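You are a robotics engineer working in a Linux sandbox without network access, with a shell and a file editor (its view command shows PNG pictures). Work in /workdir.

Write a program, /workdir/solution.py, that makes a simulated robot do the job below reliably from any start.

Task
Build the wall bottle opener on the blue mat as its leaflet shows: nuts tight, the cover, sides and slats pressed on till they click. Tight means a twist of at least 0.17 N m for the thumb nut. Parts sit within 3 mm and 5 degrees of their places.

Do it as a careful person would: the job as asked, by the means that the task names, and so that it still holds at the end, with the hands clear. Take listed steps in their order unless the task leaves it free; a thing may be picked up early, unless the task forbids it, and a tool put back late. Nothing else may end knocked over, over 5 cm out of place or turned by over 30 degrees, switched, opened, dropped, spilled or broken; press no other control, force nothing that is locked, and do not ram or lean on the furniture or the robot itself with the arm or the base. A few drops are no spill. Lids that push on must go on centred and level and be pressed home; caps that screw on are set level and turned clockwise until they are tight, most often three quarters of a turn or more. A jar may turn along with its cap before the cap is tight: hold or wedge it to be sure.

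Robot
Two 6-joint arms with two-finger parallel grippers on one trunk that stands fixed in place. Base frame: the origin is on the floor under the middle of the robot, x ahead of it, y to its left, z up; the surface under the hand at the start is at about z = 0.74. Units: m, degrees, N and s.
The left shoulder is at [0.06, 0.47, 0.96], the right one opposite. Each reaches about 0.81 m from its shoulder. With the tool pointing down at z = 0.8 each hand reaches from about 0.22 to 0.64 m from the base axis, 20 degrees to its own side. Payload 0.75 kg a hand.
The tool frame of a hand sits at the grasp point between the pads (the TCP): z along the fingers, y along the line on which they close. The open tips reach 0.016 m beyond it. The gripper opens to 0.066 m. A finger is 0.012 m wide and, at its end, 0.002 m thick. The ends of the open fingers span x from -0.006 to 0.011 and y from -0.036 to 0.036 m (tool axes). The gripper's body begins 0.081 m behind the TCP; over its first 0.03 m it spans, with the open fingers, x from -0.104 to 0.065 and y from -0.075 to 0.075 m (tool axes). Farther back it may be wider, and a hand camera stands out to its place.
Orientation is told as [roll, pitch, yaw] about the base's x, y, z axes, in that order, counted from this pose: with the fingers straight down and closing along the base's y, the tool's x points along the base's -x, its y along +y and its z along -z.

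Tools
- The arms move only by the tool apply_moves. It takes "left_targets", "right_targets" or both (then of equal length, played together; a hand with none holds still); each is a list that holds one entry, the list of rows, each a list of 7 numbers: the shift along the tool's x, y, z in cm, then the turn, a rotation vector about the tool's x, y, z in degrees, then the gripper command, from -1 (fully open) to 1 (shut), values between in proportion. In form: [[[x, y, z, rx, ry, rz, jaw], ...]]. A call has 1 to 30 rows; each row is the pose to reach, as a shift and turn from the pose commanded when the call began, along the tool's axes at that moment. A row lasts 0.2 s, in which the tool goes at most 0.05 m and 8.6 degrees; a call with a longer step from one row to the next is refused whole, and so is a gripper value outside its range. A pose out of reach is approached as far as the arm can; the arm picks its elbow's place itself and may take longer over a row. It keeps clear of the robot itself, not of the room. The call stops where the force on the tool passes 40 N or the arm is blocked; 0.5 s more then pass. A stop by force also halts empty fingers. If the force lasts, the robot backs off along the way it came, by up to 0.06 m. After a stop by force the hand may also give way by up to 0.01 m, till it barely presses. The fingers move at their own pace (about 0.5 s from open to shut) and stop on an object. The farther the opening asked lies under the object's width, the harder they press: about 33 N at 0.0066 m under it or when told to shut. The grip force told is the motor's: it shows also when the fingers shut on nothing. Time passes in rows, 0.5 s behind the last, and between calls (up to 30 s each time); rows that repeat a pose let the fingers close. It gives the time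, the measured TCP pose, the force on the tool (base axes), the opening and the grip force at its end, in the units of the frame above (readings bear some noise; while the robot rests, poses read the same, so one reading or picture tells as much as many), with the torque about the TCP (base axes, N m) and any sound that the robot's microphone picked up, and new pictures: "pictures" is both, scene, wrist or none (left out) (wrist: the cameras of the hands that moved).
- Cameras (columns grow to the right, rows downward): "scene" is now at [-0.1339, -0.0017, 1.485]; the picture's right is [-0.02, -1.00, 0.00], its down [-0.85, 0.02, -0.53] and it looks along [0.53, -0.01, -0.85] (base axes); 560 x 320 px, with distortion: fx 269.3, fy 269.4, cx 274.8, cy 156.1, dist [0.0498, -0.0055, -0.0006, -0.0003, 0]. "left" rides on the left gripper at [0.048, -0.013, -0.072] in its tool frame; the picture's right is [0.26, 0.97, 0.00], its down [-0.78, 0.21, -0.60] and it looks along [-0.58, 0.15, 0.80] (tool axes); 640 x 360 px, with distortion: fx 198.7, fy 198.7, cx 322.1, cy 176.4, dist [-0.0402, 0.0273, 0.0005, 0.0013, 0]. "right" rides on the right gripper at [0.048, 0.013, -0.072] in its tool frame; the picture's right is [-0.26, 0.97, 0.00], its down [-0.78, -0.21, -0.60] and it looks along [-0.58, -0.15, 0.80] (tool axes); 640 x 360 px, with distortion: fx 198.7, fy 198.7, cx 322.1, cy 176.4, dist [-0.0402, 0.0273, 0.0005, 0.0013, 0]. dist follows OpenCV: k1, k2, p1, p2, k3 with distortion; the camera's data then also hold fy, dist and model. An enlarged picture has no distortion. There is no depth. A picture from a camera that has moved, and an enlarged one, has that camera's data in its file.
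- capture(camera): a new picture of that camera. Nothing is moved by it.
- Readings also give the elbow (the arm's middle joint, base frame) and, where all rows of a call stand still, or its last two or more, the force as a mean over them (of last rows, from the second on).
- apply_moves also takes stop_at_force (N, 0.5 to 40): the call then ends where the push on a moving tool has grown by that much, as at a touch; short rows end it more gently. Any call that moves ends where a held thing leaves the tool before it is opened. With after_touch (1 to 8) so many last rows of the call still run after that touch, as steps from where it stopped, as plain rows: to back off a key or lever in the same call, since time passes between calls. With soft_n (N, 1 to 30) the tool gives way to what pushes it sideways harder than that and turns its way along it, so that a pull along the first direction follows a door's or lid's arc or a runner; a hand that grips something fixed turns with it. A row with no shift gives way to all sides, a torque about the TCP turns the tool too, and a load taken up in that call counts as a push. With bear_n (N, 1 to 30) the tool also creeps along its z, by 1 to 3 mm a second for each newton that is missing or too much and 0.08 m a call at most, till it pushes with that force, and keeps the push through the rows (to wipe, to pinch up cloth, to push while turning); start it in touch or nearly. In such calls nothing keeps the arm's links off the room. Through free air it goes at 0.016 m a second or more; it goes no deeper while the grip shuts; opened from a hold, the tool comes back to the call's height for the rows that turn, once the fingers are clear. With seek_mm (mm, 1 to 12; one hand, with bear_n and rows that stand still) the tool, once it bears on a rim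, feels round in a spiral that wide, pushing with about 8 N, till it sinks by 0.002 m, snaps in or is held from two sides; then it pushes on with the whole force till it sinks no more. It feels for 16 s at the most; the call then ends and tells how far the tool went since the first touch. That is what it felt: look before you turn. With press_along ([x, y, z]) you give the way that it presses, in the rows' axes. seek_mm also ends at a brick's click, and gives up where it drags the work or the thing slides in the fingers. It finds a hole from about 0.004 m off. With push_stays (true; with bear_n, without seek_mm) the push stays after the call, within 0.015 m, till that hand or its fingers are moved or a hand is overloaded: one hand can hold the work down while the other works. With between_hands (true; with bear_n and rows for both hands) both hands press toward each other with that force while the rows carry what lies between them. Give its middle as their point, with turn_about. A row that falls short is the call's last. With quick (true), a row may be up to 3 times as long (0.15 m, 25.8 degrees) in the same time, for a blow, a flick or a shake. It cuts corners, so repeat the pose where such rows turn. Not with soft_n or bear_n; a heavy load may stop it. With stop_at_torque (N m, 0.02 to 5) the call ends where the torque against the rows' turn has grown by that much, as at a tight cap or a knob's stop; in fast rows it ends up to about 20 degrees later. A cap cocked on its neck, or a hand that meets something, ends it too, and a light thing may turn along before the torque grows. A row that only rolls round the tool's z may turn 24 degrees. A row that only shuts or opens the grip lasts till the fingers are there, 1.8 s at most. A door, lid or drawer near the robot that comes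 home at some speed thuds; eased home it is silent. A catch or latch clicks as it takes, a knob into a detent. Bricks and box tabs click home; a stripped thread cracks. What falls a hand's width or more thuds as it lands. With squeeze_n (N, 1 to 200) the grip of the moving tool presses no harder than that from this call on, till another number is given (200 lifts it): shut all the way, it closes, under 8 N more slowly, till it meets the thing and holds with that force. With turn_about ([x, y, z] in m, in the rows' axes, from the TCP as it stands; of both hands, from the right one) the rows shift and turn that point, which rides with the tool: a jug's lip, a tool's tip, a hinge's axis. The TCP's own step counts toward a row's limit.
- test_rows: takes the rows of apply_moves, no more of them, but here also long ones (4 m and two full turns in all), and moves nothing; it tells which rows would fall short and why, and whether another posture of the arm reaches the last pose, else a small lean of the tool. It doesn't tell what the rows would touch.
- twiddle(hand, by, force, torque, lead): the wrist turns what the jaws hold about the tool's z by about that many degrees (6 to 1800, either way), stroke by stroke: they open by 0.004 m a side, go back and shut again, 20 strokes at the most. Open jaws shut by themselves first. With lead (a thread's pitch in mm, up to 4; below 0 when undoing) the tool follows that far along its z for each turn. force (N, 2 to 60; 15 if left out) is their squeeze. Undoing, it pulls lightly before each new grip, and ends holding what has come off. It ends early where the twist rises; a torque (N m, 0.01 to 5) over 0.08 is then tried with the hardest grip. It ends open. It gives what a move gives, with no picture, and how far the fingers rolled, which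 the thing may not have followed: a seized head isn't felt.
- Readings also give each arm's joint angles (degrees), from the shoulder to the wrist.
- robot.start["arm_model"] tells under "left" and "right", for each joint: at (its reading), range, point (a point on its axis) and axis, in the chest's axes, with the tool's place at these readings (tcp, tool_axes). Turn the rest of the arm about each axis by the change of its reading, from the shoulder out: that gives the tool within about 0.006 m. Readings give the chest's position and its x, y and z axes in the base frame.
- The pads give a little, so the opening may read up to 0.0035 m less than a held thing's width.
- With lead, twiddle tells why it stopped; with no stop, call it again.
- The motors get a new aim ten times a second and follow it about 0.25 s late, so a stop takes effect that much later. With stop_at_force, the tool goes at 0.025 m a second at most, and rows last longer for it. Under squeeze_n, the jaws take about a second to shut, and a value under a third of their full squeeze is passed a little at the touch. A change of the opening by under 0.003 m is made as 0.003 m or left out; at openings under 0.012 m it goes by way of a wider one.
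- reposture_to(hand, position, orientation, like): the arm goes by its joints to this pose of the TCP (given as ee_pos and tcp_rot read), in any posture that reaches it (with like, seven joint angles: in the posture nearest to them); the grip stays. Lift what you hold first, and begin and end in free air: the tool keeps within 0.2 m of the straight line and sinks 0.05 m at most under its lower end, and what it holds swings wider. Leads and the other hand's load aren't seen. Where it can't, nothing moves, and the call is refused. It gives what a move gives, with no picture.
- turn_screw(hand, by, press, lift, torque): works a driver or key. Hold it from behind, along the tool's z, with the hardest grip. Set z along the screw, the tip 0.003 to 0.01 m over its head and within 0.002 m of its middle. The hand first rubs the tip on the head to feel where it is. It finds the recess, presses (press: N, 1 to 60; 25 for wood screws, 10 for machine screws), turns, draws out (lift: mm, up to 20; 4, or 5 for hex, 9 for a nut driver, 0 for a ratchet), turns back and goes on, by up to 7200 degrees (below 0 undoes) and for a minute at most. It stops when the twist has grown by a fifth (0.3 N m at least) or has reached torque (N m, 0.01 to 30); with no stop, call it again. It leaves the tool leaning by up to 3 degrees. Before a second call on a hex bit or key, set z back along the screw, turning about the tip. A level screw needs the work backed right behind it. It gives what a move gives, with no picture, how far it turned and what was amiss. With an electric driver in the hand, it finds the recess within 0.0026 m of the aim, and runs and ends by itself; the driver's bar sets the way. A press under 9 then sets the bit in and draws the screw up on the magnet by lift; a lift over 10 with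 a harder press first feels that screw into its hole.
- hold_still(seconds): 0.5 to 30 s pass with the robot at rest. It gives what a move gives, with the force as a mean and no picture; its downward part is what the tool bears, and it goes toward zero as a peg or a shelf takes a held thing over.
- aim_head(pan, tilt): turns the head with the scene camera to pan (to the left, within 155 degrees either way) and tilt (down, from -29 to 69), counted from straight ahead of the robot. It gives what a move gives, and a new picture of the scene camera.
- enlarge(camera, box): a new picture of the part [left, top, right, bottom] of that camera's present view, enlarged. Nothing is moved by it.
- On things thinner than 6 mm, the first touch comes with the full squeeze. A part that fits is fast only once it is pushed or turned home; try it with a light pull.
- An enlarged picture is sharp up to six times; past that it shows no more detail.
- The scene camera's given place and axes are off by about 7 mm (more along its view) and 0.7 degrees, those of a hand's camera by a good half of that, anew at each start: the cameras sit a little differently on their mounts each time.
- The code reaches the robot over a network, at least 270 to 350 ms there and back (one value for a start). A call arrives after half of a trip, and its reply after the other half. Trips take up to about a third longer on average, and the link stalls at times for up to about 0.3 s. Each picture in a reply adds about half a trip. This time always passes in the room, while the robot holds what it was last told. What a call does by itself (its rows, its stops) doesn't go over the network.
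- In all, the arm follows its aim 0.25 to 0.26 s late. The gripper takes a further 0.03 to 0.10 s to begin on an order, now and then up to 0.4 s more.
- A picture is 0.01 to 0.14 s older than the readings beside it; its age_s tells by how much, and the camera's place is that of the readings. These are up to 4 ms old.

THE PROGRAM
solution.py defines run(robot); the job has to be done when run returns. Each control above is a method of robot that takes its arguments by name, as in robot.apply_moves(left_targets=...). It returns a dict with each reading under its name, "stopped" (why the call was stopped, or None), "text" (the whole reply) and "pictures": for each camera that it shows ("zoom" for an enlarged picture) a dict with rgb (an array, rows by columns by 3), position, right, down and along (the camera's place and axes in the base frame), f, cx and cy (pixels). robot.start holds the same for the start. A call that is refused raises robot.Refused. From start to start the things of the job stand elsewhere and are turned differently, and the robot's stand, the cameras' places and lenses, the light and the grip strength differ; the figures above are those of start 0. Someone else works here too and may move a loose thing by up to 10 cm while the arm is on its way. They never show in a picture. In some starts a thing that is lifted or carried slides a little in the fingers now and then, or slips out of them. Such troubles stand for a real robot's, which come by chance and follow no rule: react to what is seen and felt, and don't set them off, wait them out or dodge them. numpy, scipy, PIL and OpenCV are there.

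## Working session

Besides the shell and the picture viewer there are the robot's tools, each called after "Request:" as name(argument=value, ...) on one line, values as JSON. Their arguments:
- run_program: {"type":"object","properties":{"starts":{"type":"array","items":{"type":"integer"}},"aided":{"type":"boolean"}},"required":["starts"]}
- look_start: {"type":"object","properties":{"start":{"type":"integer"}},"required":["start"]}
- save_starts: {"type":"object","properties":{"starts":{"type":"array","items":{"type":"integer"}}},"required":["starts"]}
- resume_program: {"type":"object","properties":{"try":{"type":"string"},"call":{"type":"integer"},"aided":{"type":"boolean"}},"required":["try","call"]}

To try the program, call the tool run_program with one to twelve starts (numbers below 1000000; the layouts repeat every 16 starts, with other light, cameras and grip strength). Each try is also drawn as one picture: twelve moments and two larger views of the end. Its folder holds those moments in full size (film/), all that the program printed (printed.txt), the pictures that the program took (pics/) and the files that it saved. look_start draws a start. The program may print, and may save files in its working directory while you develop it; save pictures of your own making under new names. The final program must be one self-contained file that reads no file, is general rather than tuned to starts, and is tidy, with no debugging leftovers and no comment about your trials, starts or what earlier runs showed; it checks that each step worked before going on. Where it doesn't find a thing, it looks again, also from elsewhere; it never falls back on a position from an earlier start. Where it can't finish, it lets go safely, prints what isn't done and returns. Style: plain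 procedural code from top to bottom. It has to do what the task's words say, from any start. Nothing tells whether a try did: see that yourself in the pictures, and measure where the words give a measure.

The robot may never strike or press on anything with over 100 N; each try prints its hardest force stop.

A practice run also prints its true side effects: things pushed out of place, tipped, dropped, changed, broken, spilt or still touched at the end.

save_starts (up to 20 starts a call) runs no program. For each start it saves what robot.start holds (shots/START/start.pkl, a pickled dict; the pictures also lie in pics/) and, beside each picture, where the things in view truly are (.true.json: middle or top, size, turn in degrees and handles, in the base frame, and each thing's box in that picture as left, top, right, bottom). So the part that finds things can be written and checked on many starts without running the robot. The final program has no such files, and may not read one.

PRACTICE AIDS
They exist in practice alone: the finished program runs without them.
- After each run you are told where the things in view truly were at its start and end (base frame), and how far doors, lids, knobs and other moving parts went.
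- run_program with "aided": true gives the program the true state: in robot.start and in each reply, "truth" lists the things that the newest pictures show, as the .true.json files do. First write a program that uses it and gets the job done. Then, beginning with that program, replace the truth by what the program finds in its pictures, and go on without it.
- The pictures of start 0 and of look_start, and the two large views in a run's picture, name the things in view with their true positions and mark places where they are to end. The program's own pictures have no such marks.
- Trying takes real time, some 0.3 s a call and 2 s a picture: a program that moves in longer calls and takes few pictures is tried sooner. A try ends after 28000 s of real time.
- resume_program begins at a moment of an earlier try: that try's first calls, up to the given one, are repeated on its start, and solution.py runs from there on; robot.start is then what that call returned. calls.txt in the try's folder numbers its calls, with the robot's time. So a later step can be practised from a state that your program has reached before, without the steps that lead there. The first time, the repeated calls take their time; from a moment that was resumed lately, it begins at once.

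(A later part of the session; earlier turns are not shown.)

```bash
cd /workdir; cat src/a_geometry.py src/b_vision.py
```

```text
"""Builds the wall bottle opener on the blue mat, in the order of its leaflet.

Things are found and measured by fitting the edges of their shapes to the pictures. Each picture of
a hand camera also teaches the program how that arm's true pose differs from its readings.
Lengths are in metres and angles in radians; only the shapes are given in millimetres.
"""
import contextlib
import itertools

import cv2
import numpy as np
from scipy.spatial import ConvexHull
from scipy.spatial.transform import Rotation

MM = 0.001
DEG = np.pi / 180
TABLE = 0.74
UP = np.array([0.0, 0.0, 1.0])
HANDS = ('left', 'right')


# ---------------------------------------------------------------- rigid motions

def pose(turn=np.eye(3), place=(0, 0, 0)):
    turn = np.asarray(turn)
    out = np.zeros(turn.shape[:-2] + (4, 4))
    out[..., :3, :3], out[..., :3, 3], out[..., 3, 3] = turn, place, 1
    return out


def rotation(vector):
    return Rotation.from_rotvec(vector).as_matrix()


def about(axis, angle):
    """Rotation matrices about the x, y or z axis (0, 1, 2), for one angle or an array of them."""
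    i, j = (axis + 1) % 3, (axis + 2) % 3
    out = np.zeros(np.shape(angle) + (3, 3))
    out[..., axis, axis] = 1
    out[..., i, i] = out[..., j, j] = np.cos(angle)
    out[..., j, i], out[..., i, j] = np.sin(angle), -np.sin(angle)
    return out


def flat(x, y, z, yaw=0.0):
    return pose(about(2, yaw), (x, y, z))


def raised(frame, height):
    return flat(0, 0, height) @ frame


def invert(frame):
    back = np.swapaxes(frame[..., :3, :3], -1, -2)
    return pose(back, -(back @ frame[..., :3, 3:])[..., 0])


def carry(frame, points):
    return points @ frame[:3, :3].T + frame[:3, 3]


def twisted(frame, twist, pivot=None):
    """The frame shifted by twist[:3] and turned by twist[3:] about the pivot (its origin if none)."""
    pivot = frame[:3, 3] if pivot is None else pivot
    turn = rotation(twist[3:])
    return pose(turn @ frame[:3, :3], pivot + turn @ (frame[:3, 3] - pivot) + twist[:3])


def difference(start, end):
    """The twist that takes start to end."""
    turn = Rotation.from_matrix(end[:3, :3] @ start[:3, :3].T).as_rotvec()
    return np.r_[end[:3, 3] - start[:3, 3], turn]


def size(vector):
    return float(np.linalg.norm(vector))


def yaw_of(frame):
    return np.arctan2(frame[1, 0], frame[0, 0])


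def spread(shift=0.0, height=0.0, tilt=0.0, yaw=0.0):
    """Columns of twists, each as large as the doubt about a pose in that direction."""
    sizes = np.array([shift, shift, height, tilt, tilt, yaw])
    return np.diag(sizes)[:, sizes > 0]


# ---------------------------------------------------------------- shapes

def straight_edge(start, end, normals, gap):
    start, end = np.array(start, float), np.array(end, float)
    length = size(end - start)
    count = max(1, round(length / gap))
    along = (end - start) / length
    points = start + np.outer(0.7 + (np.arange(count) + 0.5) / count * (length - 1.4), along)
    return np.hstack([points, np.tile(np.r_[along, normals[0], normals[1]], (count, 1))])


def round_edge(x, y, radius, z, slopes, gap):
    """A circle between two faces, whose normals rise by these slopes (degrees) from straight outward."""
    angle = np.linspace(0, 2 * np.pi, max(14, round(8 * radius / gap)), endpoint=False)
    out = np.column_stack([np.cos(angle), np.sin(angle), 0 * angle])
    normals = [out * np.cos(slope * DEG) + UP * np.sin(slope * DEG) for slope in slopes]
    return np.hstack([out * radius + (x, y, z), np.cross(UP, out), *normals])


def box_edges(low, high, top_only, gap):
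    edges = []
    for i, a, b in np.ndindex(3, 2, 2):
        j, k = (i + 1) % 3, (i + 2) % 3
        start = low.copy()
        start[j], start[k] = (low, high)[a][j], (low, high)[b][k]
        end = start.copy()
        end[i] = high[i]
        if not top_only:
            edges.append(straight_edge(start, end, (np.eye(3)[j] * (2 * a - 1), np.eye(3)[k] * (2 * b - 1)), gap))
        elif i < 2 and start[2] == high[2]:
            edges.append(straight_edge(start, end, (UP, UP), gap))
    return edges


def make_shape(*pieces, gap=1.2):
    """Edge points and convex solids of a list of pieces.

    box: a solid with slightly rounded edges; block: one without; rim: only the top edges of a box; rod: an upright
    cylinder with chamfers at its foot and head; hole: a circle on a face that looks up or down;
    wire: one edge; hull: a solid round points.
    """
    edges, rods, corners = [np.zeros((0, 12))], [], []
    for kind, *numbers in pieces:
        numbers = np.array(numbers, float)
        if kind in ('box', 'block', 'rim'):
            low, high = numbers[0::2], numbers[1::2]
            if kind != 'block':
                inset = 0.17 * (kind == 'box')
                edges += box_edges(low + inset, high - inset, kind == 'rim', gap)
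            if kind != 'rim':
                corners.append(np.array([np.where(pick, high, low) for pick in np.ndindex(2, 2, 2)]))
        elif kind == 'rod':
            x, y, radius, low, high, foot, head = numbers
            circles = [(radius, low + foot, (0, -45 if foot else -90)), (radius, high - head, (0, 45 if head else 90))]
            circles += [(radius - head, high, (45, 90))] if head else []
            edges += [round_edge(x, y, *circle, gap) for circle in circles]
            rods.append(np.array([x, y, radius, low + foot, high - head]) * MM)
            ring = about(2, np.arange(12) * np.pi / 6) @ (radius, 0, 0)
            corners.append(np.vstack([ring + (x, y, low), ring + (x, y, high)]))
        elif kind == 'hole':
            edges.append(round_edge(*numbers[:4], [90 * numbers[4]] * 2, gap))
        elif kind == 'wire':
            edges.append(straight_edge(*numbers, (UP, -UP), gap))
        else:
            corners.append(numbers)
    edges = np.vstack(edges)
    edges[:, :3] *= MM
    solids = [(np.unique(ConvexHull(c * MM).equations.round(7), axis=0), c.min(0) * MM, c.max(0) * MM) for c in corners]
    every = np.vstack(corners) * MM
    return {'edges': edges, 'gap': gap * MM, 'rods': rods, 'solids': solids, 'corners': every,
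            'middle': (every.min(0) + every.max(0)) / 2, 'radius': size(np.ptp(every, axis=0)) / 2}


def both_faces(x, y, radius, top):
    return ('hole', x, y, radius, top, 1), ('hole', x, y, radius, 0, -1)


RACK_TOP, SLOT_DEPTH = 0.018, 0.0115
SHAPES = {
    'bench': make_shape(
        ('rim', -75, 75, -180, 180, 0, 2), ('box', -255, -95, -205, 215, 0, 4),
        ('block', -75, 75, -180, 180, -9, 2),
        ('block', -250, -100, 167, 177, 0, 12), ('block', -250, -100, 113, 123, 0, 12),
        ('block', -153, -143, -200, -80, 0, 12), ('block', -207, -197, -200, -80, 0, 12),
        ('block', -242, -106, -46, 46, 0, 18), gap=3),
    'board': make_shape(
        ('box', -165, 165, -56, 56, 0, 19.9), ('rim', 142.7, 151.6, -36.7, 36.7, 0, 19.8),
        ('rim', 77.5, 138.5, 36.7, 49.3, 0, 19.8), ('rim', 77.5, 138.5, -49.3, -36.7, 0, 19.8),
        ('rod', 16, 0, 13.3, 20, 28, 0, 1), ('hole', 16, 0, 10.6, 28, 1),
        ('rod', -135, 0, 2.7, 20, 49, 0, 0), ('rod', -45, 0, 2.7, 20, 49, 0, 0), gap=2),
    'plinth': make_shape(('box', -64, 64, -26, 26, 0, 10), *both_faces(-45, 0, 3.5, 10), *both_faces(45, 0, 3.5, 10)),
    'opener': make_shape(
        ('box', -58, 58, -21, 21, 0, 5), *both_faces(-45, 0, 3.5, 5), *both_faces(45, 0, 3.5, 5),
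        ('hull', (-23, -5, 5), (-23, 5, 5), *[(x, y, z) for x, w, h in ((-12, 16, 16), (9, 19, 21))
                                              for y, z in ((-w, 5), (-0.65 * w, h), (0.65 * w, h), (w, 5))]),
        ('rim', 20, 24, -12.5, 12.5, 5, 12), ('block', 20, 24, -12.5, 12.5, 5, 12)),
    'nut': make_shape(('rod', 0, 0, 11.8, 8, 21, 0, 0), ('rod', 0, 0, 7.6, 0, 8, 0, 0), *both_faces(0, 0, 3, 21)),
    'slug': make_shape(('rod', 0, 0, 10, 0, 20, 1, 1)),
    'cover': make_shape(('rod', 0, 0, 18, 0, 26, 0, 1), ('hole', 0, 0, 13.6, 0, -1)),
    'bottom': make_shape(('box', -36, 36, -4, 4, 0, 49)),
    'side': make_shape(('box', -48, 48, -6, 6, 9.3, 52), ('box', -30, 30, -6, 6, 0, 9.3),
                       ('rod', -29, 0, 3, 52, 61, 0, 1), ('rod', 29, 0, 3, 52, 61, 0, 1)),
    'slat': make_shape(('box', -17, 17, -54, 54, 0, 10), *both_faces(0, -43, 3.3, 10), *both_faces(0, 43, 3.3, 10)),
}

# What else stands on the table, seen from the mat's middle: the next kit and the leaflet.
SURROUNDINGS = make_shape(
    ('block', -295, 600, -268, 900, -40, 0), ('block', -257, 85, 243, 700, -9, 4),
    ('block', -88, 28, 246, 520, 0, 26), ('block', -127, 67, 257, 470, 20, 127),
    ('hull', *[(x, y, z) for y in (257, 336) for x, z in ((-102, 125), (42, 125), (-57, 262), (-3, 262))]),
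    ('block', -215, -185, 262, 480, 0, 88),
    ('hull', *[(x, y, z) for y in (-240, 240) for x, z in ((160, 0), (400, 0), (250, 270), (400, 270))]))

# One finger in the tool's frame, with y counted from its gripping face.
FINGER_WIRES = [((4.85, -0.1, 16), (-4.85, -0.1, 16)), ((-5, 0, 15), (-17.7, 3.5, -20)), ((5.15, 3.4, 15), (12.3, 18.4, -20)),
                ((-0.9, 2.1, -3), (4.6, 4.7, -30)), ((-1.6, 2, -3), (-11.2, 4.7, -30))]
FINGER_HULLS = [[(x, y, z) for x, z, inner, outer in ((5, 16, 0, 3), (-5, 16, 0, 3), (16.2, -38, 5.6, 26.3), (-24.4, -38, 5.6, 26.3))
                 for y in (inner, outer)],
                [(x, y, z) for y in (6, 31) for x, z in ((16, -39), (25, -51), (26.5, -58), (24, -66), (28, -85), (-28, -85), (-25, -39))]]


def finger_shape(opening):
    """Both fingers in the tool's frame, at this opening."""
    pieces = []
    for side in (-1, 1):
        def at(*points):
            return [(x, side * (opening / 2 / MM + y), z) for x, y, z in points]
        pieces += [('wire', *at(*wire)) for wire in FINGER_WIRES]
        pieces += [('hull', *at(*hull)) for hull in FINGER_HULLS]
    return make_shape(*pieces)


def outline(shape, eye):
    """Points and directions of those edges of a shape that face the eye, all in the shape's frame."""
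    edges = shape['edges']
    ray = eye - edges[:, :3]
    facing = ((ray * edges[:, 6:9]).sum(1) > 0) | ((ray * edges[:, 9:]).sum(1) > 0)
    parts, shown = [edges[:, :6]], [facing]
    for x, y, radius, low, high in shape['rods']:
        away = np.hypot(eye[0] - x, eye[1] - y)
        heights = np.linspace(low + MM, high - MM, max(2, round((high - low) / shape['gap'])))
        for side in (-1, 1):
            angle = np.arctan2(eye[1] - y, eye[0] - x) + side * np.arccos(min(1, radius / away))
            line = np.tile([x + radius * np.cos(angle), y + radius * np.sin(angle), 0, 0, 0, 1], (len(heights), 1))
            line[:, 2] = heights
            parts.append(line)
            shown.append(np.full(len(heights), away > 1.3 * radius))
    index = np.nonzero(np.concatenate(shown))[0]
    edges = np.vstack(parts)[index]
    return edges[:, :3], edges[:, 3:], index


def hidden(points, eye, body):
    """Which points the body hides from the eye."""
    back = invert(body['pose'])
    eye = carry(back, eye)
    rays = carry(back, points) - eye
    out = np.zeros(len(points), bool)
    for planes, _, _ in body['shape']['solids']:
        rate = rays @ planes[:, :3].T + 1e-12
        share = -(planes[:, :3] @ eye + planes[:, 3] + 0.0008) / rate
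        out |= np.where(rate < 0, share, 0).max(1) < np.minimum(np.where(rate > 0, share, 1).min(1), 1)
    return out


def distance(points, bodies, limit=0.07):
    """How far each point is from the nearest body, up to the limit; below zero inside one."""
    every = points.reshape(-1, 3)
    out = np.full(len(every), limit)
    for body in bodies:
        local = carry(invert(body['pose']), every)
        shape = body['shape']
        around = np.nonzero(((local - shape['middle']) ** 2).sum(1) < (shape['radius'] + limit) ** 2)[0]
        local = local[around]
        for planes, low, high in shape['solids']:
            outside = np.linalg.norm(np.maximum(np.maximum(low - local, local - high), 0), axis=1)
            near = outside < out[around]
            depth = (local[near] @ planes[:, :3].T + planes[:, 3]).max(1)
            depth = np.where(depth > 0, np.maximum(depth, outside[near]), depth)
            out[around[near]] = np.minimum(out[around[near]], depth)
    return out.reshape(points.shape[:-1])


# ---------------------------------------------------------------- fitting shapes to pictures

# Rounds of a fit: how far edges are looked for, and how far off they may lie in each step (pixels).
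ROUNDS = ((8, (4, 3, 2.5)), (6, (2.5, 2, 1.5)), (4, (1.2, 1, 1)))
FINER = ROUNDS[1:]


def picture_of(raw):
    axes = Rotation.from_matrix(np.column_stack([raw['right'], raw['down'], raw['along']])).as_matrix()
    return {'pose': pose(axes, raw['position']), 'focal': np.array([raw['f'], raw.get('fy', raw['f'])]),
            'centre': np.array([raw['cx'], raw['cy']]), 'lens': raw.get('dist', [0] * 5),
            'image': cv2.GaussianBlur(raw['rgb'].astype(np.float32), (0, 0), 0.7)}


def project(picture, points):
    local = carry(invert(picture['pose']), points)
    depth = np.maximum(local[..., 2], 1e-4)
    x, y = np.clip(local[..., 0] / depth, -2.2, 2.2), np.clip(local[..., 1] / depth, -2.2, 2.2)
    k1, k2, p1, p2, k3 = picture['lens']
    r = x * x + y * y
    scale = 1 + r * (k1 + r * (k2 + r * k3))
    bent = np.stack([x * scale + 2 * p1 * x * y + p2 * (r + 2 * x * x),
                     y * scale + p1 * (r + 2 * y * y) + 2 * p2 * x * y], -1)
    return bent * picture['focal'] + picture['centre'], depth


def in_frame(picture, pixels, depth, border=4):
    height, width = picture['image'].shape[:2]
    return (depth > 0.02) & (pixels > border).all(-1) & (pixels < (width - 1 - border, height - 1 - border)).all(-1)


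def edge_samples(picture, bodies, screens=(), spacing=5):
    """Evenly spaced edge points of the bodies that the picture should show, past the screens."""
    eye = picture['pose'][:3, 3]
    columns = []
    for number, body in enumerate(bodies):
        points, along, index = outline(body['shape'], carry(invert(body['pose']), eye))
        columns.append((carry(body['pose'], points), along @ body['pose'][:3, :3].T * body['shape']['gap'],
                        index, np.full(len(index), number)))
    points, along, index, owner = map(np.concatenate, zip(*columns))
    pixels, depth = project(picture, points)
    step = (project(picture, points + 0.05 * along)[0] - pixels) / 0.05
    length = np.linalg.norm(step, axis=1) + 1e-9
    keep = np.nonzero(in_frame(picture, pixels, depth) & (index * 0.618 % 1 < length / spacing - 1e-6))[0]
    for body in [*bodies, *screens]:
        keep = keep[~hidden(points[keep], eye, body)]
    normal = step[keep, ::-1] * (1, -1) / length[keep, None]
    return {'point': points[keep], 'pixel': pixels[keep], 'normal': normal, 'depth': depth[keep],
            'owner': owner[keep], 'index': index[keep]}


def colours_at(picture, pixels):
    return cv2.remap(picture['image'], pixels.astype(np.float32), None, cv2.INTER_LINEAR, borderMode=cv2.BORDER_REPLICATE)


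def edges_across(picture, samples, reach):
    """Places and strengths (0 to 1) of the picture's edges along each sample's normal."""
    pixel, normal = samples['pixel'][:, None], samples['normal'][:, None]
    if not len(pixel):
        return np.zeros((2, 0, 2 * reach + 1))
    line = pixel + np.arange(-reach - 2, reach + 3)[:, None] * normal
    colour = sum(colours_at(picture, line + side * normal[..., ::-1] * (-1, 1)) for side in (-1.3, 0, 1.3)) / 3
    change = np.linalg.norm(colour[:, 2:] - colour[:, :-2], axis=2) / 2
    before, here, after = change[:, :-2], change[:, 1:-1], change[:, 2:]
    peak = (here > before) & (here >= after)
    place = np.arange(-reach, reach + 1) + 0.5 * peak * (before - after) / np.minimum(before - 2 * here + after, -1e-6)
    contrast = (here / (colour[:, 2:-2].mean(2) + 30)) ** 2
    return place, peak * contrast / (contrast + 0.04 ** 2)


def pixel_motion(picture, points, pivot, twists):
    """How the points move in the picture for each of the twists about the pivot."""
    local = carry(invert(picture['pose']), points)
    move = (twists[:3].T + np.cross(twists[3:].T, (points - pivot)[:, None])) @ picture['pose'][:3, :3]
    return (move[..., :2] - move[..., 2:] * (local[:, :2] / local[:, 2:])[:, None]) / local[:, 2:, None] * picture['focal']


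def edge_maps(picture, blur):
    """Half-size maps of the edges' strength for twelve directions."""
    if 'edges' not in picture:
        image = picture['image']
        dx, dy = cv2.Sobel(image, -1, 1, 0) / 8, cv2.Sobel(image, -1, 0, 1) / 8
        xx, xy, yy = (dx * dx).sum(2), (dx * dy).sum(2), (dy * dy).sum(2)
        contrast = (xx + yy) / (image.mean(2) + 30) ** 2
        strength, angle = contrast / (contrast + 0.05 ** 2), np.arctan2(2 * xy, xx - yy)
        picture['edges'] = [cv2.pyrDown(strength * np.exp(6 * (np.cos(angle - k * np.pi / 6) - 1))) for k in range(12)]
    if blur not in picture:
        picture[blur] = np.stack([cv2.GaussianBlur(layer, (0, 0), blur / 2) for layer in picture['edges']]) * (blur + 1) / 2
    return picture[blur]


def edge_support(maps, pixels, normals):
    """The mean of the maps over each row of pixels."""
    layer = np.round(np.arctan2(normals[:, 1], normals[:, 0]) / (np.pi / 12)).astype(int) % 12
    column = np.clip(pixels[..., 0] / 2 + 0.5, 0, maps.shape[2] - 1).astype(int)
    row = np.clip(pixels[..., 1] / 2 + 0.5, 0, maps.shape[1] - 1).astype(int)
    return maps[layer, row, column].mean(-1)


def mover(members, twists, pivot=None):
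    """Bodies and pictures that move as one, and the doubt about their pose."""
    pivot = members[0]['pose'][:3, 3] if pivot is None else pivot
    return {'members': members, 'twists': twists, 'pivot': pivot.copy(), 'moved': np.zeros(twists.shape[1])}


def shift_mover(group, amount):
    twist = group['twists'] @ amount
    for member in group['members']:
        member['pose'] = twisted(member['pose'], twist, group['pivot'])
    group['pivot'] += twist[:3]
    group['moved'] += amount


def sample_motion(picture, bodies, samples, group):
    members = [id(member) for member in group['members']]
    sense = np.array([id(body) in members for body in bodies], float) - (id(picture) in members)
    return pixel_motion(picture, samples['point'], group['pivot'], group['twists']) * sense[samples['owner'], None, None]


def rough_fit(picture, bodies, screens, group):
    """Moves a group to the best of many random poses within its doubt, then searches ever closer."""
    samples = edge_samples(picture, bodies, screens, spacing=5 if len(bodies) == 1 else 11)
    if len(samples['pixel']) < 12:
        return
    motion = sample_motion(picture, bodies, samples, group)
    count = motion.shape[1]
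    doubt = np.median(np.linalg.norm(motion, axis=(1, 2)))
    random = np.random.default_rng(0)
    best, scatter = np.zeros(count), 1.3 * np.eye(count)
    for blur, tries in ((10, 2500), (6, 1500), (3, 600), (2, 300)):
        if blur > max(doubt, 3):
            continue
        maps, tries = edge_maps(picture, blur), tries * count // 6
        for _ in range(2):
            guesses = best + random.standard_normal((tries, count)) @ scatter.T
            guesses[0] = best
            pixels = samples['pixel'] + np.tensordot(guesses, motion, (1, 1))
            merit = edge_support(maps, pixels, samples['normal']) - 0.006 * ((guesses + group['moved']) ** 2).sum(1)
            leaders = guesses[np.argsort(-merit)[:max(14, tries // 40)]]
            best = leaders[0]
            scatter = np.linalg.cholesky((leaders - best).T @ (leaders - best) / len(leaders) + 1e-4 * np.eye(count))
    shift_mover(group, best)


def fine_fit(pictures, bodies, screens, groups, rounds=ROUNDS):
    """Least-squares fit of the groups' poses. Notes in each body how many of its edge points were in
    view and how well they match, and in each group the doubt that is left."""
    ends = np.cumsum([0] + [len(group['moved']) for group in groups])
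    for reach, widths in rounds:
        columns = []
        for picture in pictures:
            samples = edge_samples(picture, bodies, screens)
            motion = np.hstack([sample_motion(picture, bodies, samples, group) for group in groups])
            noise = np.hypot(1, 0.0003 * picture['focal'][0] / samples['depth'])
            columns.append(((motion * samples['normal'][:, None]).sum(2), noise, samples['owner'],
                            *edges_across(picture, samples, reach)))
        slope, noise, owner, place, strength = map(np.concatenate, zip(*columns))
        moved = np.concatenate([group['moved'] for group in groups])
        step = np.zeros(len(moved))
        for width in widths:
            scale = np.maximum(width, 0.8 * noise)[:, None]
            merit = strength * np.exp(-0.5 * ((place - (slope @ step)[:, None]) / scale) ** 2)
            match = merit.max(1)
            weighted = slope.T * (0.5 * match / noise ** 2)
            doubt = np.linalg.inv(weighted @ slope + np.eye(len(moved)))
            step = doubt @ (weighted @ place[np.arange(len(place)), merit.argmax(1)] - moved)
        for group, first, last in zip(groups, ends, ends[1:]):
            shift_mover(group, step[first:last])
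            group['doubt'] = doubt[first:last, first:last]
    for number, body in enumerate(bodies):
        body['seen'] = int((owner == number).sum())
        body['match'] = match[owner == number].sum() / max(body['seen'], 1)
    return match.sum() / max(len(match), 1), len(match)
```

```bash
cd /workdir; cat src/c_find.py src/d_arms.py
```

```text
# ---------------------------------------------------------------- finding things

# Lit and shaded tone of each part against the table's: log brightness, red over green, green over blue.
TONES = {
    'plinth': ((0.9, -0.17, 0.0), (0.5, -0.1, 0.1)), 'opener': ((-0.1, -0.23, -0.18), (-0.7, -0.2, -0.15)),
    'bottom': ((0.55, 0.03, 0.13), (-0.1, 0.18, 0.36)), 'side': ((0.58, -0.04, 0.25), (0.0, 0.1, 0.5)),
    'slat': ((0.2, 0.5, 0.12), (-0.3, 0.6, 0.25)), 'nut': ((1.1, -0.16, 0.14), (-0.6, 0.19, 0.69)),
    'slug': ((1.2, -0.34, -0.24), (-0.4, -0.08, 0.05)), 'cover': ((0.62, -0.15, 0.06), (0.05, -0.07, 0.19))}
# The turn about its own z after which a part looks and fits the same.
SYMMETRY = {'board': 360, 'plinth': 180, 'opener': 360, 'bottom': 180, 'side': 180, 'slat': 180,
            'nut': 15, 'slug': 15, 'cover': 15}
ROUND = ('nut', 'slug', 'cover')
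SLOTTED = ('side', 'bottom')
# How a part may lie after a fall: turned about its own x by so many degrees.
TIPPED = {'nut': (90, 180), 'slug': (90,), 'cover': (90, 180), 'bottom': (90,), 'side': (90,)}
# Where the board's middle is looked for, from the robot; and the parts, from the mat's middle.
BOARD_AREA = np.array([[0.38, -0.25], [0.75, 0.33]])
AREA = np.array([[-0.30, -0.28], [0.18, 0.32]])


def grid(low, high, step):
    x, y = np.meshgrid(np.arange(low[0], high[0], step), np.arange(low[1], high[1], step), indexing='ij')
    return np.stack([x, y, 0 * x], -1)


def find_mat(picture, board):
    """The pose of the rectangle of the mat's size that best covers the blue near the board; or None."""
    step = 0.002
    points = grid(board['pose'][:2, 3] - (0.25, 0.35), board['pose'][:2, 3] + (0.25, 0.35), step) + UP * TABLE
    pixels, depth = project(picture, points)
    covered = hidden(points.reshape(-1, 3), picture['pose'][:3, 3], board).reshape(depth.shape)
    shown = in_frame(picture, pixels, depth) & ~covered
    colour = np.log(colours_at(picture, pixels) + 8)
    colour -= np.median(colour[shown], axis=0)
    blue = np.minimum((colour[..., 2] - colour[..., 0]) / 0.8, (colour[..., 2] - colour[..., 1]) / 0.43)
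    blue = np.clip((blue - 0.35) / 0.25, -0.6, 1) * shown
    best = (0.04, None)
    for yaw in np.arange(-25, 25.1, 1) * DEG:
        offset = grid((-0.2, -0.2), (0.201, 0.201), step) @ about(2, yaw)
        kernel = (np.abs(offset[..., :2]) < (0.075, 0.18)).all(-1)
        merit = cv2.filter2D(blue, -1, kernel / kernel.sum(), borderType=cv2.BORDER_CONSTANT)
        merit[np.linalg.norm(points - board['pose'][:3, 3], axis=-1) > 0.16] = 0
        if merit.max() > best[0]:
            best = (merit.max(), flat(*points.reshape(-1, 3)[merit.argmax()], yaw))
    return best[1]


def joined(tiles):
    """One picture out of several enlarged ones of the same view."""
    def inner(picture):
        return np.array([[picture['focal'][0], 0, picture['centre'][0]],
                         [0, picture['focal'][1], picture['centre'][1]], [0, 0, 1]])
    whole = dict(tiles[0])
    sizes = [np.array(tile['image'].shape[1::-1]) for tile in tiles]
    maps = [inner(whole) @ whole['pose'][:3, :3].T @ tile['pose'][:3, :3] @ np.linalg.inv(inner(tile)) for tile in tiles]
    corners = np.vstack([cv2.perspectiveTransform(np.array([[(0.0, 0.0), span]]), warp)[0] for span, warp in zip(sizes, maps)])
    low = np.ceil(corners.min(0))
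    span = tuple((corners.max(0) - low - 1).astype(int))
    total, weight = 0, 1e-9
    for tile, warp in zip(tiles, maps):
        warp = np.array([[1, 0, -low[0]], [0, 1, -low[1]], [0, 0, 1]]) @ warp
        fade = np.outer(*[np.bartlett(n) + 0.01 for n in tile['image'].shape[:2]]).astype(np.float32)
        fade = cv2.warpPerspective(fade, warp, span)[..., None]
        total = total + fade * cv2.warpPerspective(tile['image'], warp, span, borderMode=cv2.BORDER_REPLICATE)
        weight = weight + fade
    whole.update(image=(total / weight).astype(np.float32), centre=whole['centre'] - low)
    return whole


def tone_match(job, picture, kind, pixels):
    """From 0 to 1: how well the colour at each pixel suits this kind of part."""
    if 'table tone' not in picture:
        places, depth = project(picture, carry(job['bench']['pose'], grid((-0.28, -0.26), (0.14, 0.24), 0.01)))
        places = places[in_frame(picture, places, depth)]
        picture['table tone'] = np.median(colours_at(picture, places[None])[0], axis=0) if len(places) else 90.0
    rows = np.resize(pixels, (len(pixels) // 1000 + 1, 1000, 2))
    level = np.log((colours_at(picture, rows).reshape(-1, 3)[:len(pixels)] + 8) / (picture['table tone'] + 8))
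    leeway = (0.3, 0.08, 0.1)
    tone = np.column_stack([level.mean(1), -np.diff(level)]) / leeway
    lit, shaded = np.array(TONES[kind]) / leeway
    share = np.clip((tone - lit) @ (shaded - lit) / size(shaded - lit) ** 2, 0, 1)
    return np.exp(-0.5 * ((tone - lit - np.outer(share, shaded - lit)) ** 2).sum(1))


def colour_match(job, picture, body, screens):
    corners = body['shape']['corners']
    mix = np.random.default_rng(0).dirichlet(np.full(len(corners), 2.5 / len(corners)), 60)
    points = carry(body['pose'], mix @ corners)
    pixels, depth = project(picture, points)
    shown = in_frame(picture, pixels, depth)
    for screen in screens:
        shown &= ~hidden(points, picture['pose'][:3, 3], screen)
    return tone_match(job, picture, body['kind'], pixels[shown]).mean() if shown.sum() > 3 else 0.0


def resting_height(job, kind, points, tipped=0):
    """The height of what a part rests on when its middle is over these points."""
    reach = 0.45 * SHAPES[kind]['radius']
    if kind == 'board':
        return np.full(points.shape[:-1], TABLE + 0.002)
    height = np.full(points.shape[:-1], TABLE)
    for body, count in ((job['bench'], None), (job['board'], 1)):
        local = carry(invert(body['pose']), points)[..., :2]
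        for _, low, high in body['shape']['solids'][:count]:
            over = ((local > low[:2] - reach) & (local < high[:2] + reach)).all(-1)
            height = np.where(over, np.maximum(height, body['pose'][2, 3] + high[2]), height)
    if kind in SLOTTED and not tipped:
        in_rack = np.abs(height - TABLE - RACK_TOP) < 0.001
        height = np.where(in_rack, height - SLOT_DEPTH, height)
    return height


def lying(kind, tipped):
    """The pose of a part that rests with its middle over the origin."""
    turn = about(0, tipped * DEG)
    middle = turn @ SHAPES[kind]['middle']
    return pose(turn, (-middle[0], -middle[1], -(SHAPES[kind]['corners'] @ turn.T)[:, 2].min()))


def unexplained(picture, maps, known):
    """The edge maps with what the known bodies account for toned down."""
    covered = np.zeros(maps.shape[1:], np.uint8)
    for body in known:
        corners, depths = project(picture, carry(body['pose'], body['shape']['corners']))
        if body['kind'] in TONES and depths.min() > 0.01:
            cv2.fillConvexPoly(covered, cv2.convexHull(np.int32(corners / 2)), 1)
        elif body['kind'] in ('board', 'bench'):
            for pixel in edge_samples(picture, [body], spacing=3)['pixel']:
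                cv2.circle(covered, np.int32(pixel / 2 + 0.5), 2, 1, -1)
    return np.where(covered > 0, np.float32(0.25), np.minimum(maps, 0.7))


def likely_poses(job, picture, kind, tipped, screens):
    """The places and turns at which the picture's edges look most like the part."""
    shape, rest = SHAPES[kind], lying(kind, tipped)
    step = max(0.0025, shape['radius'] / 26)
    if kind == 'board':
        places = grid(*BOARD_AREA, step).reshape(-1, 3)
    else:
        places = carry(job['bench']['pose'], grid(*AREA, step).reshape(-1, 3))
    places[:, 2] = resting_height(job, kind, places, tipped)
    middles = places + carry(rest, shape['middle'])
    pixels, depth = project(picture, middles)
    tone = np.ones(len(places))
    if kind != 'board':
        upper = project(picture, places + 1.9 * carry(rest, shape['middle']))[0]
        tone = np.maximum(tone_match(job, picture, kind, pixels), tone_match(job, picture, kind, upper))
    keep = in_frame(picture, pixels, depth) & (tone > 0.15) & (distance(middles, screens, 0.01) > 0.002)
    if not keep.any():
        return []
    places, pixels = places[keep], pixels[keep]
    maps = unexplained(picture, edge_maps(picture, 6 if kind == 'board' else 3), screens)
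    yaws = [0] if kind in ROUND and tipped != 90 else np.arange(0, 360 if tipped else SYMMETRY[kind], 4 if step > 0.003 else 6)
    merit = np.zeros((len(places), len(yaws)))
    cells = np.unique(places[:, :2] // (0.1 * np.median(depth[keep])), axis=0, return_inverse=True)[1].ravel()
    for cell in range(cells.max() + 1):
        inside = np.nonzero(cells == cell)[0]
        anchor = inside[len(inside) // 2]
        for column, yaw in enumerate(yaws):
            frame = flat(*places[anchor], yaw * DEG) @ rest
            points, along, _ = outline(shape, carry(invert(frame), picture['pose'][:3, 3]))
            some = np.nonzero(points[:, 2] > (SLOT_DEPTH if kind in SLOTTED and not tipped else -1))[0]
            some = some[::len(some) // 70 + 1]
            template = project(picture, carry(frame, points[some]))[0]
            tangent = project(picture, carry(frame, points[some] + 1e-4 * along[some]))[0] - template
            merit[inside, column] = edge_support(maps, pixels[inside, None] + template - pixels[anchor], tangent[:, ::-1] * (1, -1))
    merit *= 1 + tone[keep, None]
    found = []
    while len(found) < 50 and merit.max() > 0:
        row, column = np.unravel_index(merit.argmax(), merit.shape)
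        found += [flat(*places[row], (yaws[column] + flip) * DEG) @ rest for flip in range(0, SYMMETRY[kind], 180)]
        merit[np.linalg.norm(places[:, :2] - places[row, :2], axis=1) < 2.5 * step] = 0
    return found


def middle_of(body):
    return carry(body['pose'], body['shape']['middle'])


def in_line(picture, body, others):
    """Whether the body only covers a known one of its kind."""
    eye = picture['pose'][:3, 3]
    ray = (middle_of(body) - eye) / size(middle_of(body) - eye)
    return any(other['kind'] == body['kind'] and size(np.cross(middle_of(other) - eye, ray)) < 0.008 for other in others)


def bar_contrast(picture, opener):
    """Above zero if the opener's shiny bar is at the end where its pose has it."""
    spots = (grid((19, -8), (25.1, 8.1), 1) + (0, 0, 12)) * MM
    bar, hood = [colours_at(picture, project(picture, carry(opener['pose'], spots * (end, 1, 1)))[0]) for end in (1, -1)]
    return np.ptp(bar.mean((1, 2))) - np.ptp(hood.mean((1, 2)))


def merit_of(job, picture, body, screens):
    """From 0 to 1: how well a fitted body agrees with the picture and with what else is known."""
    others = [screen for screen in screens if screen['kind'] != 'bench']
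    inner = carry(body['pose'], 0.7 * body['shape']['corners'] + 0.3 * body['shape']['middle'])
    if distance(inner, others, 0.01).min() < 0 or in_line(picture, body, others):
        return 0
    if sum(kind == body['kind'] and size(middle - middle_of(body)) < 0.008 for kind, middle in job['sought in vain']) > 1:
        return 0
    if body['kind'] == 'opener' and bar_contrast(picture, body) < 0:
        return 0
    colour = 1 if body['kind'] == 'board' else colour_match(job, picture, body, screens)
    return body['match'] * min(1, 0.4 + colour) * body['seen'] / (body['seen'] + 3)


def search(job, picture, kind, screens, tipped=0, least=0.47):
    """The body of this kind that fits the picture best, apart from those that are known; or None."""
    maps = np.minimum(edge_maps(picture, 6 if kind == 'board' else 3), 0.7)
    bodies = []
    for frame in likely_poses(job, picture, kind, tipped, screens):
        body = {'kind': kind, 'shape': SHAPES[kind], 'pose': frame}
        samples = edge_samples(picture, [body], screens)
        if len(samples['pixel']) > 8:
            body.update(seen=len(samples['pixel']), match=edge_support(maps, samples['pixel'], samples['normal']))
            bodies.append(body)
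    bodies = sorted(bodies, key=lambda body: -merit_of(job, picture, body, screens))[:6]
    for body in bodies:
        rough_fit(picture, [body], screens, mover([body], spread(0.005 if kind == 'board' else 0.0015, 0, 0, 2 * DEG)))
        fine_fit([picture], [body], screens, [mover([body], spread(0.004, 0.006 if kind == 'board' else 0.001, 0, 3 * DEG))])
        body['merit'] = merit_of(job, picture, body, screens)
    return max((body for body in bodies if body['merit'] > least), key=lambda body: body['merit'], default=None)


def refit(picture, body, shifts):
    """The best of the fits of a lying body that begin at these shifts from its pose."""
    trials = [dict(body, pose=pose(place=shift) @ body['pose']) for shift in shifts]
    for trial in trials * 2:
        fine_fit([picture], [trial], [], [mover([trial], spread(0.006, 0.004, 0, 3 * DEG))])
    return max(trials, key=lambda trial: trial['match'])


def find_bench(job, picture):
    """Finds the board, the mat and the tray, and corrects the picture's pose by their known sizes."""
    board = search(job, picture, 'board', [], least=0.3)
    if board is None:
        return False
    board = refit(picture, board, grid((-0.02, -0.008), (0.021, 0.009), 0.004)[:, ::2].reshape(-1, 3))
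    sight = board['pose'][:3, 3] - picture['pose'][:3, 3]
    board['pose'][:3, 3] += sight * (TABLE + 0.002 - board['pose'][2, 3]) / sight[2]
    movers = [mover([picture], spread(0.007, 0.01, 0.7 * DEG, 0.7 * DEG)), mover([board], spread(0.02, 0, 0, 3 * DEG))]
    fine_fit([picture], [board], [], movers)
    mat = find_mat(picture, board)
    if mat is None:
        return False
    bench = {'kind': 'bench', 'shape': SHAPES['bench'], 'pose': mat}
    fine_fit([picture], [bench, board], [], movers + [mover([bench], spread(0.004, 0, 0, DEG))])
    job.update(board=board, bench=bench, surroundings={'kind': 'surroundings', 'shape': SURROUNDINGS, 'pose': bench['pose']})
    return bench['match'] > 0.35 and board['match'] > 0.6


# ---------------------------------------------------------------- the arms

DOWN = np.diag([-1.0, 1.0, -1.0])
FLANGE = about(1, np.pi / 2)
SHOULDERS = {'left': np.array([0.06, 0.47, 0.96]), 'right': np.array([0.06, -0.47, 0.96])}
UPPER_ARM, FOREARM, HAND = np.array([0.05955, 0, 0.3]), 0.3, 0.19974
FULL_OPENING = 0.066
TIP = np.array([0, 0, 0.013])
JOINT_RANGE = np.array([(-170, -40, 24, -168, 10, -170), (170, 68, 160, 168, 120, 170)]) * DEG
# How far each joint's command leads its reading when it turns backward and forward.
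PLAY = np.array([(-0.3, -2.0, -1.1, -0.15, -0.25, -0.3), (0.33, -0.55, -0.15, 0.25, 0.15, 0.3)]) * DEG
STIFFNESS = np.array([100, 230, 265, 67, 70, 20])
# An arm's errors: joint offsets, sag, the shoulder's place, and a lasting and a passing twist of the tool.
ERROR_SIZES = np.r_[np.array([1.5, 1.5, 1.5, 2.5, 2, 1.5, 0.4, 0.4, 0.6]) * DEG, 0.01, 0.01, 0.004,
                    [0.005] * 3, [0.6 * DEG] * 3, [0.0012] * 3, [0.25 * DEG] * 3]


def arm_at(hand, joints):
    """The tool's pose and the elbow's place at these joint angles."""
    waist, shoulder, elbow, roll, pitch, twist = np.moveaxis(joints, -1, 0)
    fore = about(2, waist) @ about(1, shoulder + elbow - np.pi / 2)
    last = fore @ about(0, roll) @ about(1, pitch) @ about(0, twist)
    middle = SHOULDERS[hand] + about(2, waist) @ about(1, shoulder) @ UPPER_ARM
    return pose(last @ FLANGE, middle + FOREARM * fore[..., 0] + HAND * last[..., 0]), middle


def joints_at(hand, tool):
    x, y, z = np.moveaxis(tool[..., :3, 3] - HAND * tool[..., :3, 2] - SHOULDERS[hand], -1, 0)
    upper, span = size(UPPER_ARM), np.sqrt(x * x + y * y + z * z)
    waist, slope = np.arctan2(y, x), np.arctan2(np.hypot(x, y), z)
    rise, drop = [np.arccos(np.clip((a * a + span ** 2 - b * b) / (2 * a * span), -1, 1)) for a, b in ((upper, FOREARM), (FOREARM, upper))]
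    shoulder = slope - rise - np.arctan2(UPPER_ARM[0], UPPER_ARM[2])
    wrist = about(1, np.pi / 2 - slope - drop) @ about(2, -waist) @ tool[..., :3, :3] @ FLANGE.T
    return np.stack([waist, shoulder, slope + drop - shoulder, np.arctan2(wrist[..., 1, 0], -wrist[..., 2, 0]),
                     np.arccos(np.clip(wrist[..., 0, 0], -1, 1)), np.arctan2(wrist[..., 0, 1], wrist[..., 0, 2])], -1)


def joint_errors(joints, error):
    _, shoulder, elbow, roll, pitch, _ = np.moveaxis(joints, -1, 0)
    fore = shoulder + elbow
    levers = np.stack([np.sin(shoulder) + np.sin(fore) - 1.5, np.sin(fore) - 0.9, np.sin(fore + pitch * np.cos(roll)) / 2], -1)
    return error[:6] + (2 * levers * error[6:9]) @ np.eye(6)[[1, 2, 4]]


def tool_error(error):
    return twisted(np.eye(4), error[12:18] + error[18:])


def true_tool(arm, joints, error):
    """Where the tool that carries the camera truly is at these readings."""
    return pose(place=error[9:12]) @ arm_at(arm['hand'], joints + joint_errors(joints, error))[0] @ tool_error(error)


def grip_pose(arm):
    return true_tool(arm, arm['joints'], arm['error']) @ arm['fingers']


def joints_for(arm, grip):
    """The readings at which the fingers truly have this pose."""
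    error = arm['error']
    true = joints_at(arm['hand'], pose(place=-error[9:12]) @ grip @ invert(tool_error(error) @ arm['fingers']))
    joints = true
    for _ in range(3):
        joints = true - joint_errors(joints, error)
    return joints


def joint_margin(joints):
    return np.minimum(joints - JOINT_RANGE[0], JOINT_RANGE[1] - joints).min(-1)


def read_pose(reply, hand):
    turn = Rotation.from_euler('xyz', reply[hand + '_tcp_rot'], degrees=True).as_matrix()
    return pose(turn @ DOWN, reply[hand + '_ee_pos'])


def make_arm(robot, hand):
    tool = read_pose(robot.start, hand)
    return {'robot': robot, 'hand': hand, 'aim': tool, 'joints': joints_at(hand, tool), 'seen at': joints_at(hand, tool),
            'opening': FULL_OPENING, 'gap': FULL_OPENING, 'play': PLAY.copy(), 'error': np.zeros(24), 'doubt': np.diag(ERROR_SIZES ** 2),
            'mount': invert(tool) @ picture_of(robot.start['pictures'][hand])['pose'], 'fingers': np.eye(4), 'held': None,
            'clicked': False, 'adrift': False, 'angles': robot.start[hand + '_joint angles']}


def note(arm, reply):
    hand = arm['hand']
    arm.update(joints=joints_at(hand, read_pose(reply, hand)), gap=reply[hand + '_finger_gap'], angles=reply[hand + '_joint angles'])
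    arm['clicked'] |= 'snap' in str(reply.get('heard'))
    if reply['stopped'] or any('out of reach' in key for key in reply):
        arm['aim'] = arm_at(hand, arm['joints'] + PLAY.mean(0))[0]
        arm.update(target=arm['joints'], adrift=True)
    return reply


def send(arm, aims, **options):
    """Runs the rows that lead through these commanded poses."""
    jaw = float(np.clip(1 - 2 * arm['opening'] / FULL_OPENING, -1, 1))
    steps = invert(arm['aim']) @ np.array(aims)
    turns = Rotation.from_matrix(steps[:, :3, :3]).as_rotvec(degrees=True)
    rows = np.column_stack([steps[:, :3, 3] * 100, turns, np.full(len(steps), jaw)]).tolist()
    reply = arm['robot'].apply_moves(**{arm['hand'] + '_targets': [rows]}, **options)
    arm['aim'] = aims[-1]
    return note(arm, reply)


def between(start, end, step, turn=6 * DEG):
    """Poses along the straight way from start to end, without the start."""
    twist = difference(start, end)
    count = int(max(size(twist[:3]) / step, size(twist[3:]) / turn)) + 1
    return [twisted(start, twist * (k + 1) / count) for k in range(count)]


def follow(arm, path, free=True, **options):
    """Moves through a list of joint readings, with each joint's command leading by its play.

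    In free air the play is measured anew on the way. Returns the last reply.
    """
    if free and arm['adrift']:
        regain_aim(arm)
    before = arm['joints'] if free else arm['target']
    travel = np.diff([before, *path], axis=0)
    share = np.clip(0.5 + travel * len(path) / (0.2 * DEG), 0, 1)
    aims, last = [], arm['aim']
    for goal in arm_at(arm['hand'], np.array(path) + arm['play'][0] + share * np.diff(arm['play'], axis=0))[0]:
        aims += between(last, goal, 0.045, (20 if options.get('quick') else 8.4) * DEG)
        last = goal
    arm['target'] = path[-1]
    count = 10 if options.get('quick') else 21
    for first in range(0, len(aims), count):
        reply = send(arm, aims[first:first + count], **options)
        if reply['stopped']:
            return reply
    if free:
        lead = joints_at(arm['hand'], arm['aim']) - arm['joints']
        turned = np.abs(arm['joints'] - before) > 0.2 * DEG
        arm['play'] += 0.25 * turned * (lead - arm['play'][0] - share[-1] * (arm['play'][1] - arm['play'][0]))
    return reply


def move(arm, goal, step=0.005):
    """Takes the fingers straight to this pose."""
    return follow(arm, joints_for(arm, np.array(between(grip_pose(arm), goal, step))))


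def bear(arm, goal, force, rows=4, pull=(0, 0)):
    """Leads the fingers to this pose while they push down on what they touch, and pull it along the table."""
    joints = joints_for(arm, goal)
    tips = placed(arm_at(arm['hand'], joints + 1e-5 * np.eye(7, 6))[0], TIP[None])[:, 0]
    target = joints + (tips[:6] - tips[6]) / 1e-5 @ (*pull, -force) / STIFFNESS
    return follow(arm, np.linspace(arm['target'], target, rows + 1)[1:], free=False)


def set_opening(arm, opening, **options):
    arm['opening'] = opening
    return send(arm, [arm['aim']] * 2, **options)


def reposture(arm, joints):
    """Goes to these readings by the robot's own way, after which its commanded pose is known."""
    aim = arm_at(arm['hand'], joints + arm['play'].mean(0))[0]
    angles = Rotation.from_matrix(aim[:3, :3] @ DOWN).as_euler('xyz', degrees=True)
    reply = arm['robot'].reposture_to(hand=arm['hand'], position=aim[:3, 3].tolist(), orientation=angles.tolist(),
                                      like=list(arm['angles']))
    arm.update(aim=aim, target=joints, adrift=False)
    return note(arm, reply)


def regain_aim(arm):
    """Sets the commanded pose, which a stop leaves unknown, to where the arm stands. If refused, it stays unknown."""
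    with contextlib.suppress(arm['robot'].Refused):
        reposture(arm, arm['joints'])


def age_errors(arm):
    """Forgets the passing part of the arm's error as far as it has moved since its last picture."""
    kept = 0.97 * np.exp(-size((arm['joints'] - arm['seen at']) * (1, 1, 1, 0.4, 0.4, 0.3)) / (25 * DEG))
    scale = np.r_[np.ones(18), np.full(6, kept)]
    arm['error'] = arm['error'] * scale
    arm['doubt'] = arm['doubt'] * np.outer(scale, scale) + np.diag((1 - scale ** 2) * ERROR_SIZES ** 2)
    arm['seen at'] = arm['joints']


def error_slopes(arm):
    """The twist of the true tool for a unit of each error."""
    tool = true_tool(arm, arm['joints'], arm['error'])
    return np.column_stack([difference(tool, true_tool(arm, arm['joints'], arm['error'] + 1e-5 * unit)) for unit in np.eye(24)]) / 1e-5


def learn_errors(arm, slopes, group):
    """Takes over what a fit has shown about the tool's pose."""
    gain = arm['doubt'] @ slopes.T @ np.linalg.inv(group['twists']).T
    arm['error'] = arm['error'] + gain @ group['moved']
    arm['doubt'] = arm['doubt'] - gain @ (np.eye(6) - group['doubt']) @ gain.T
```

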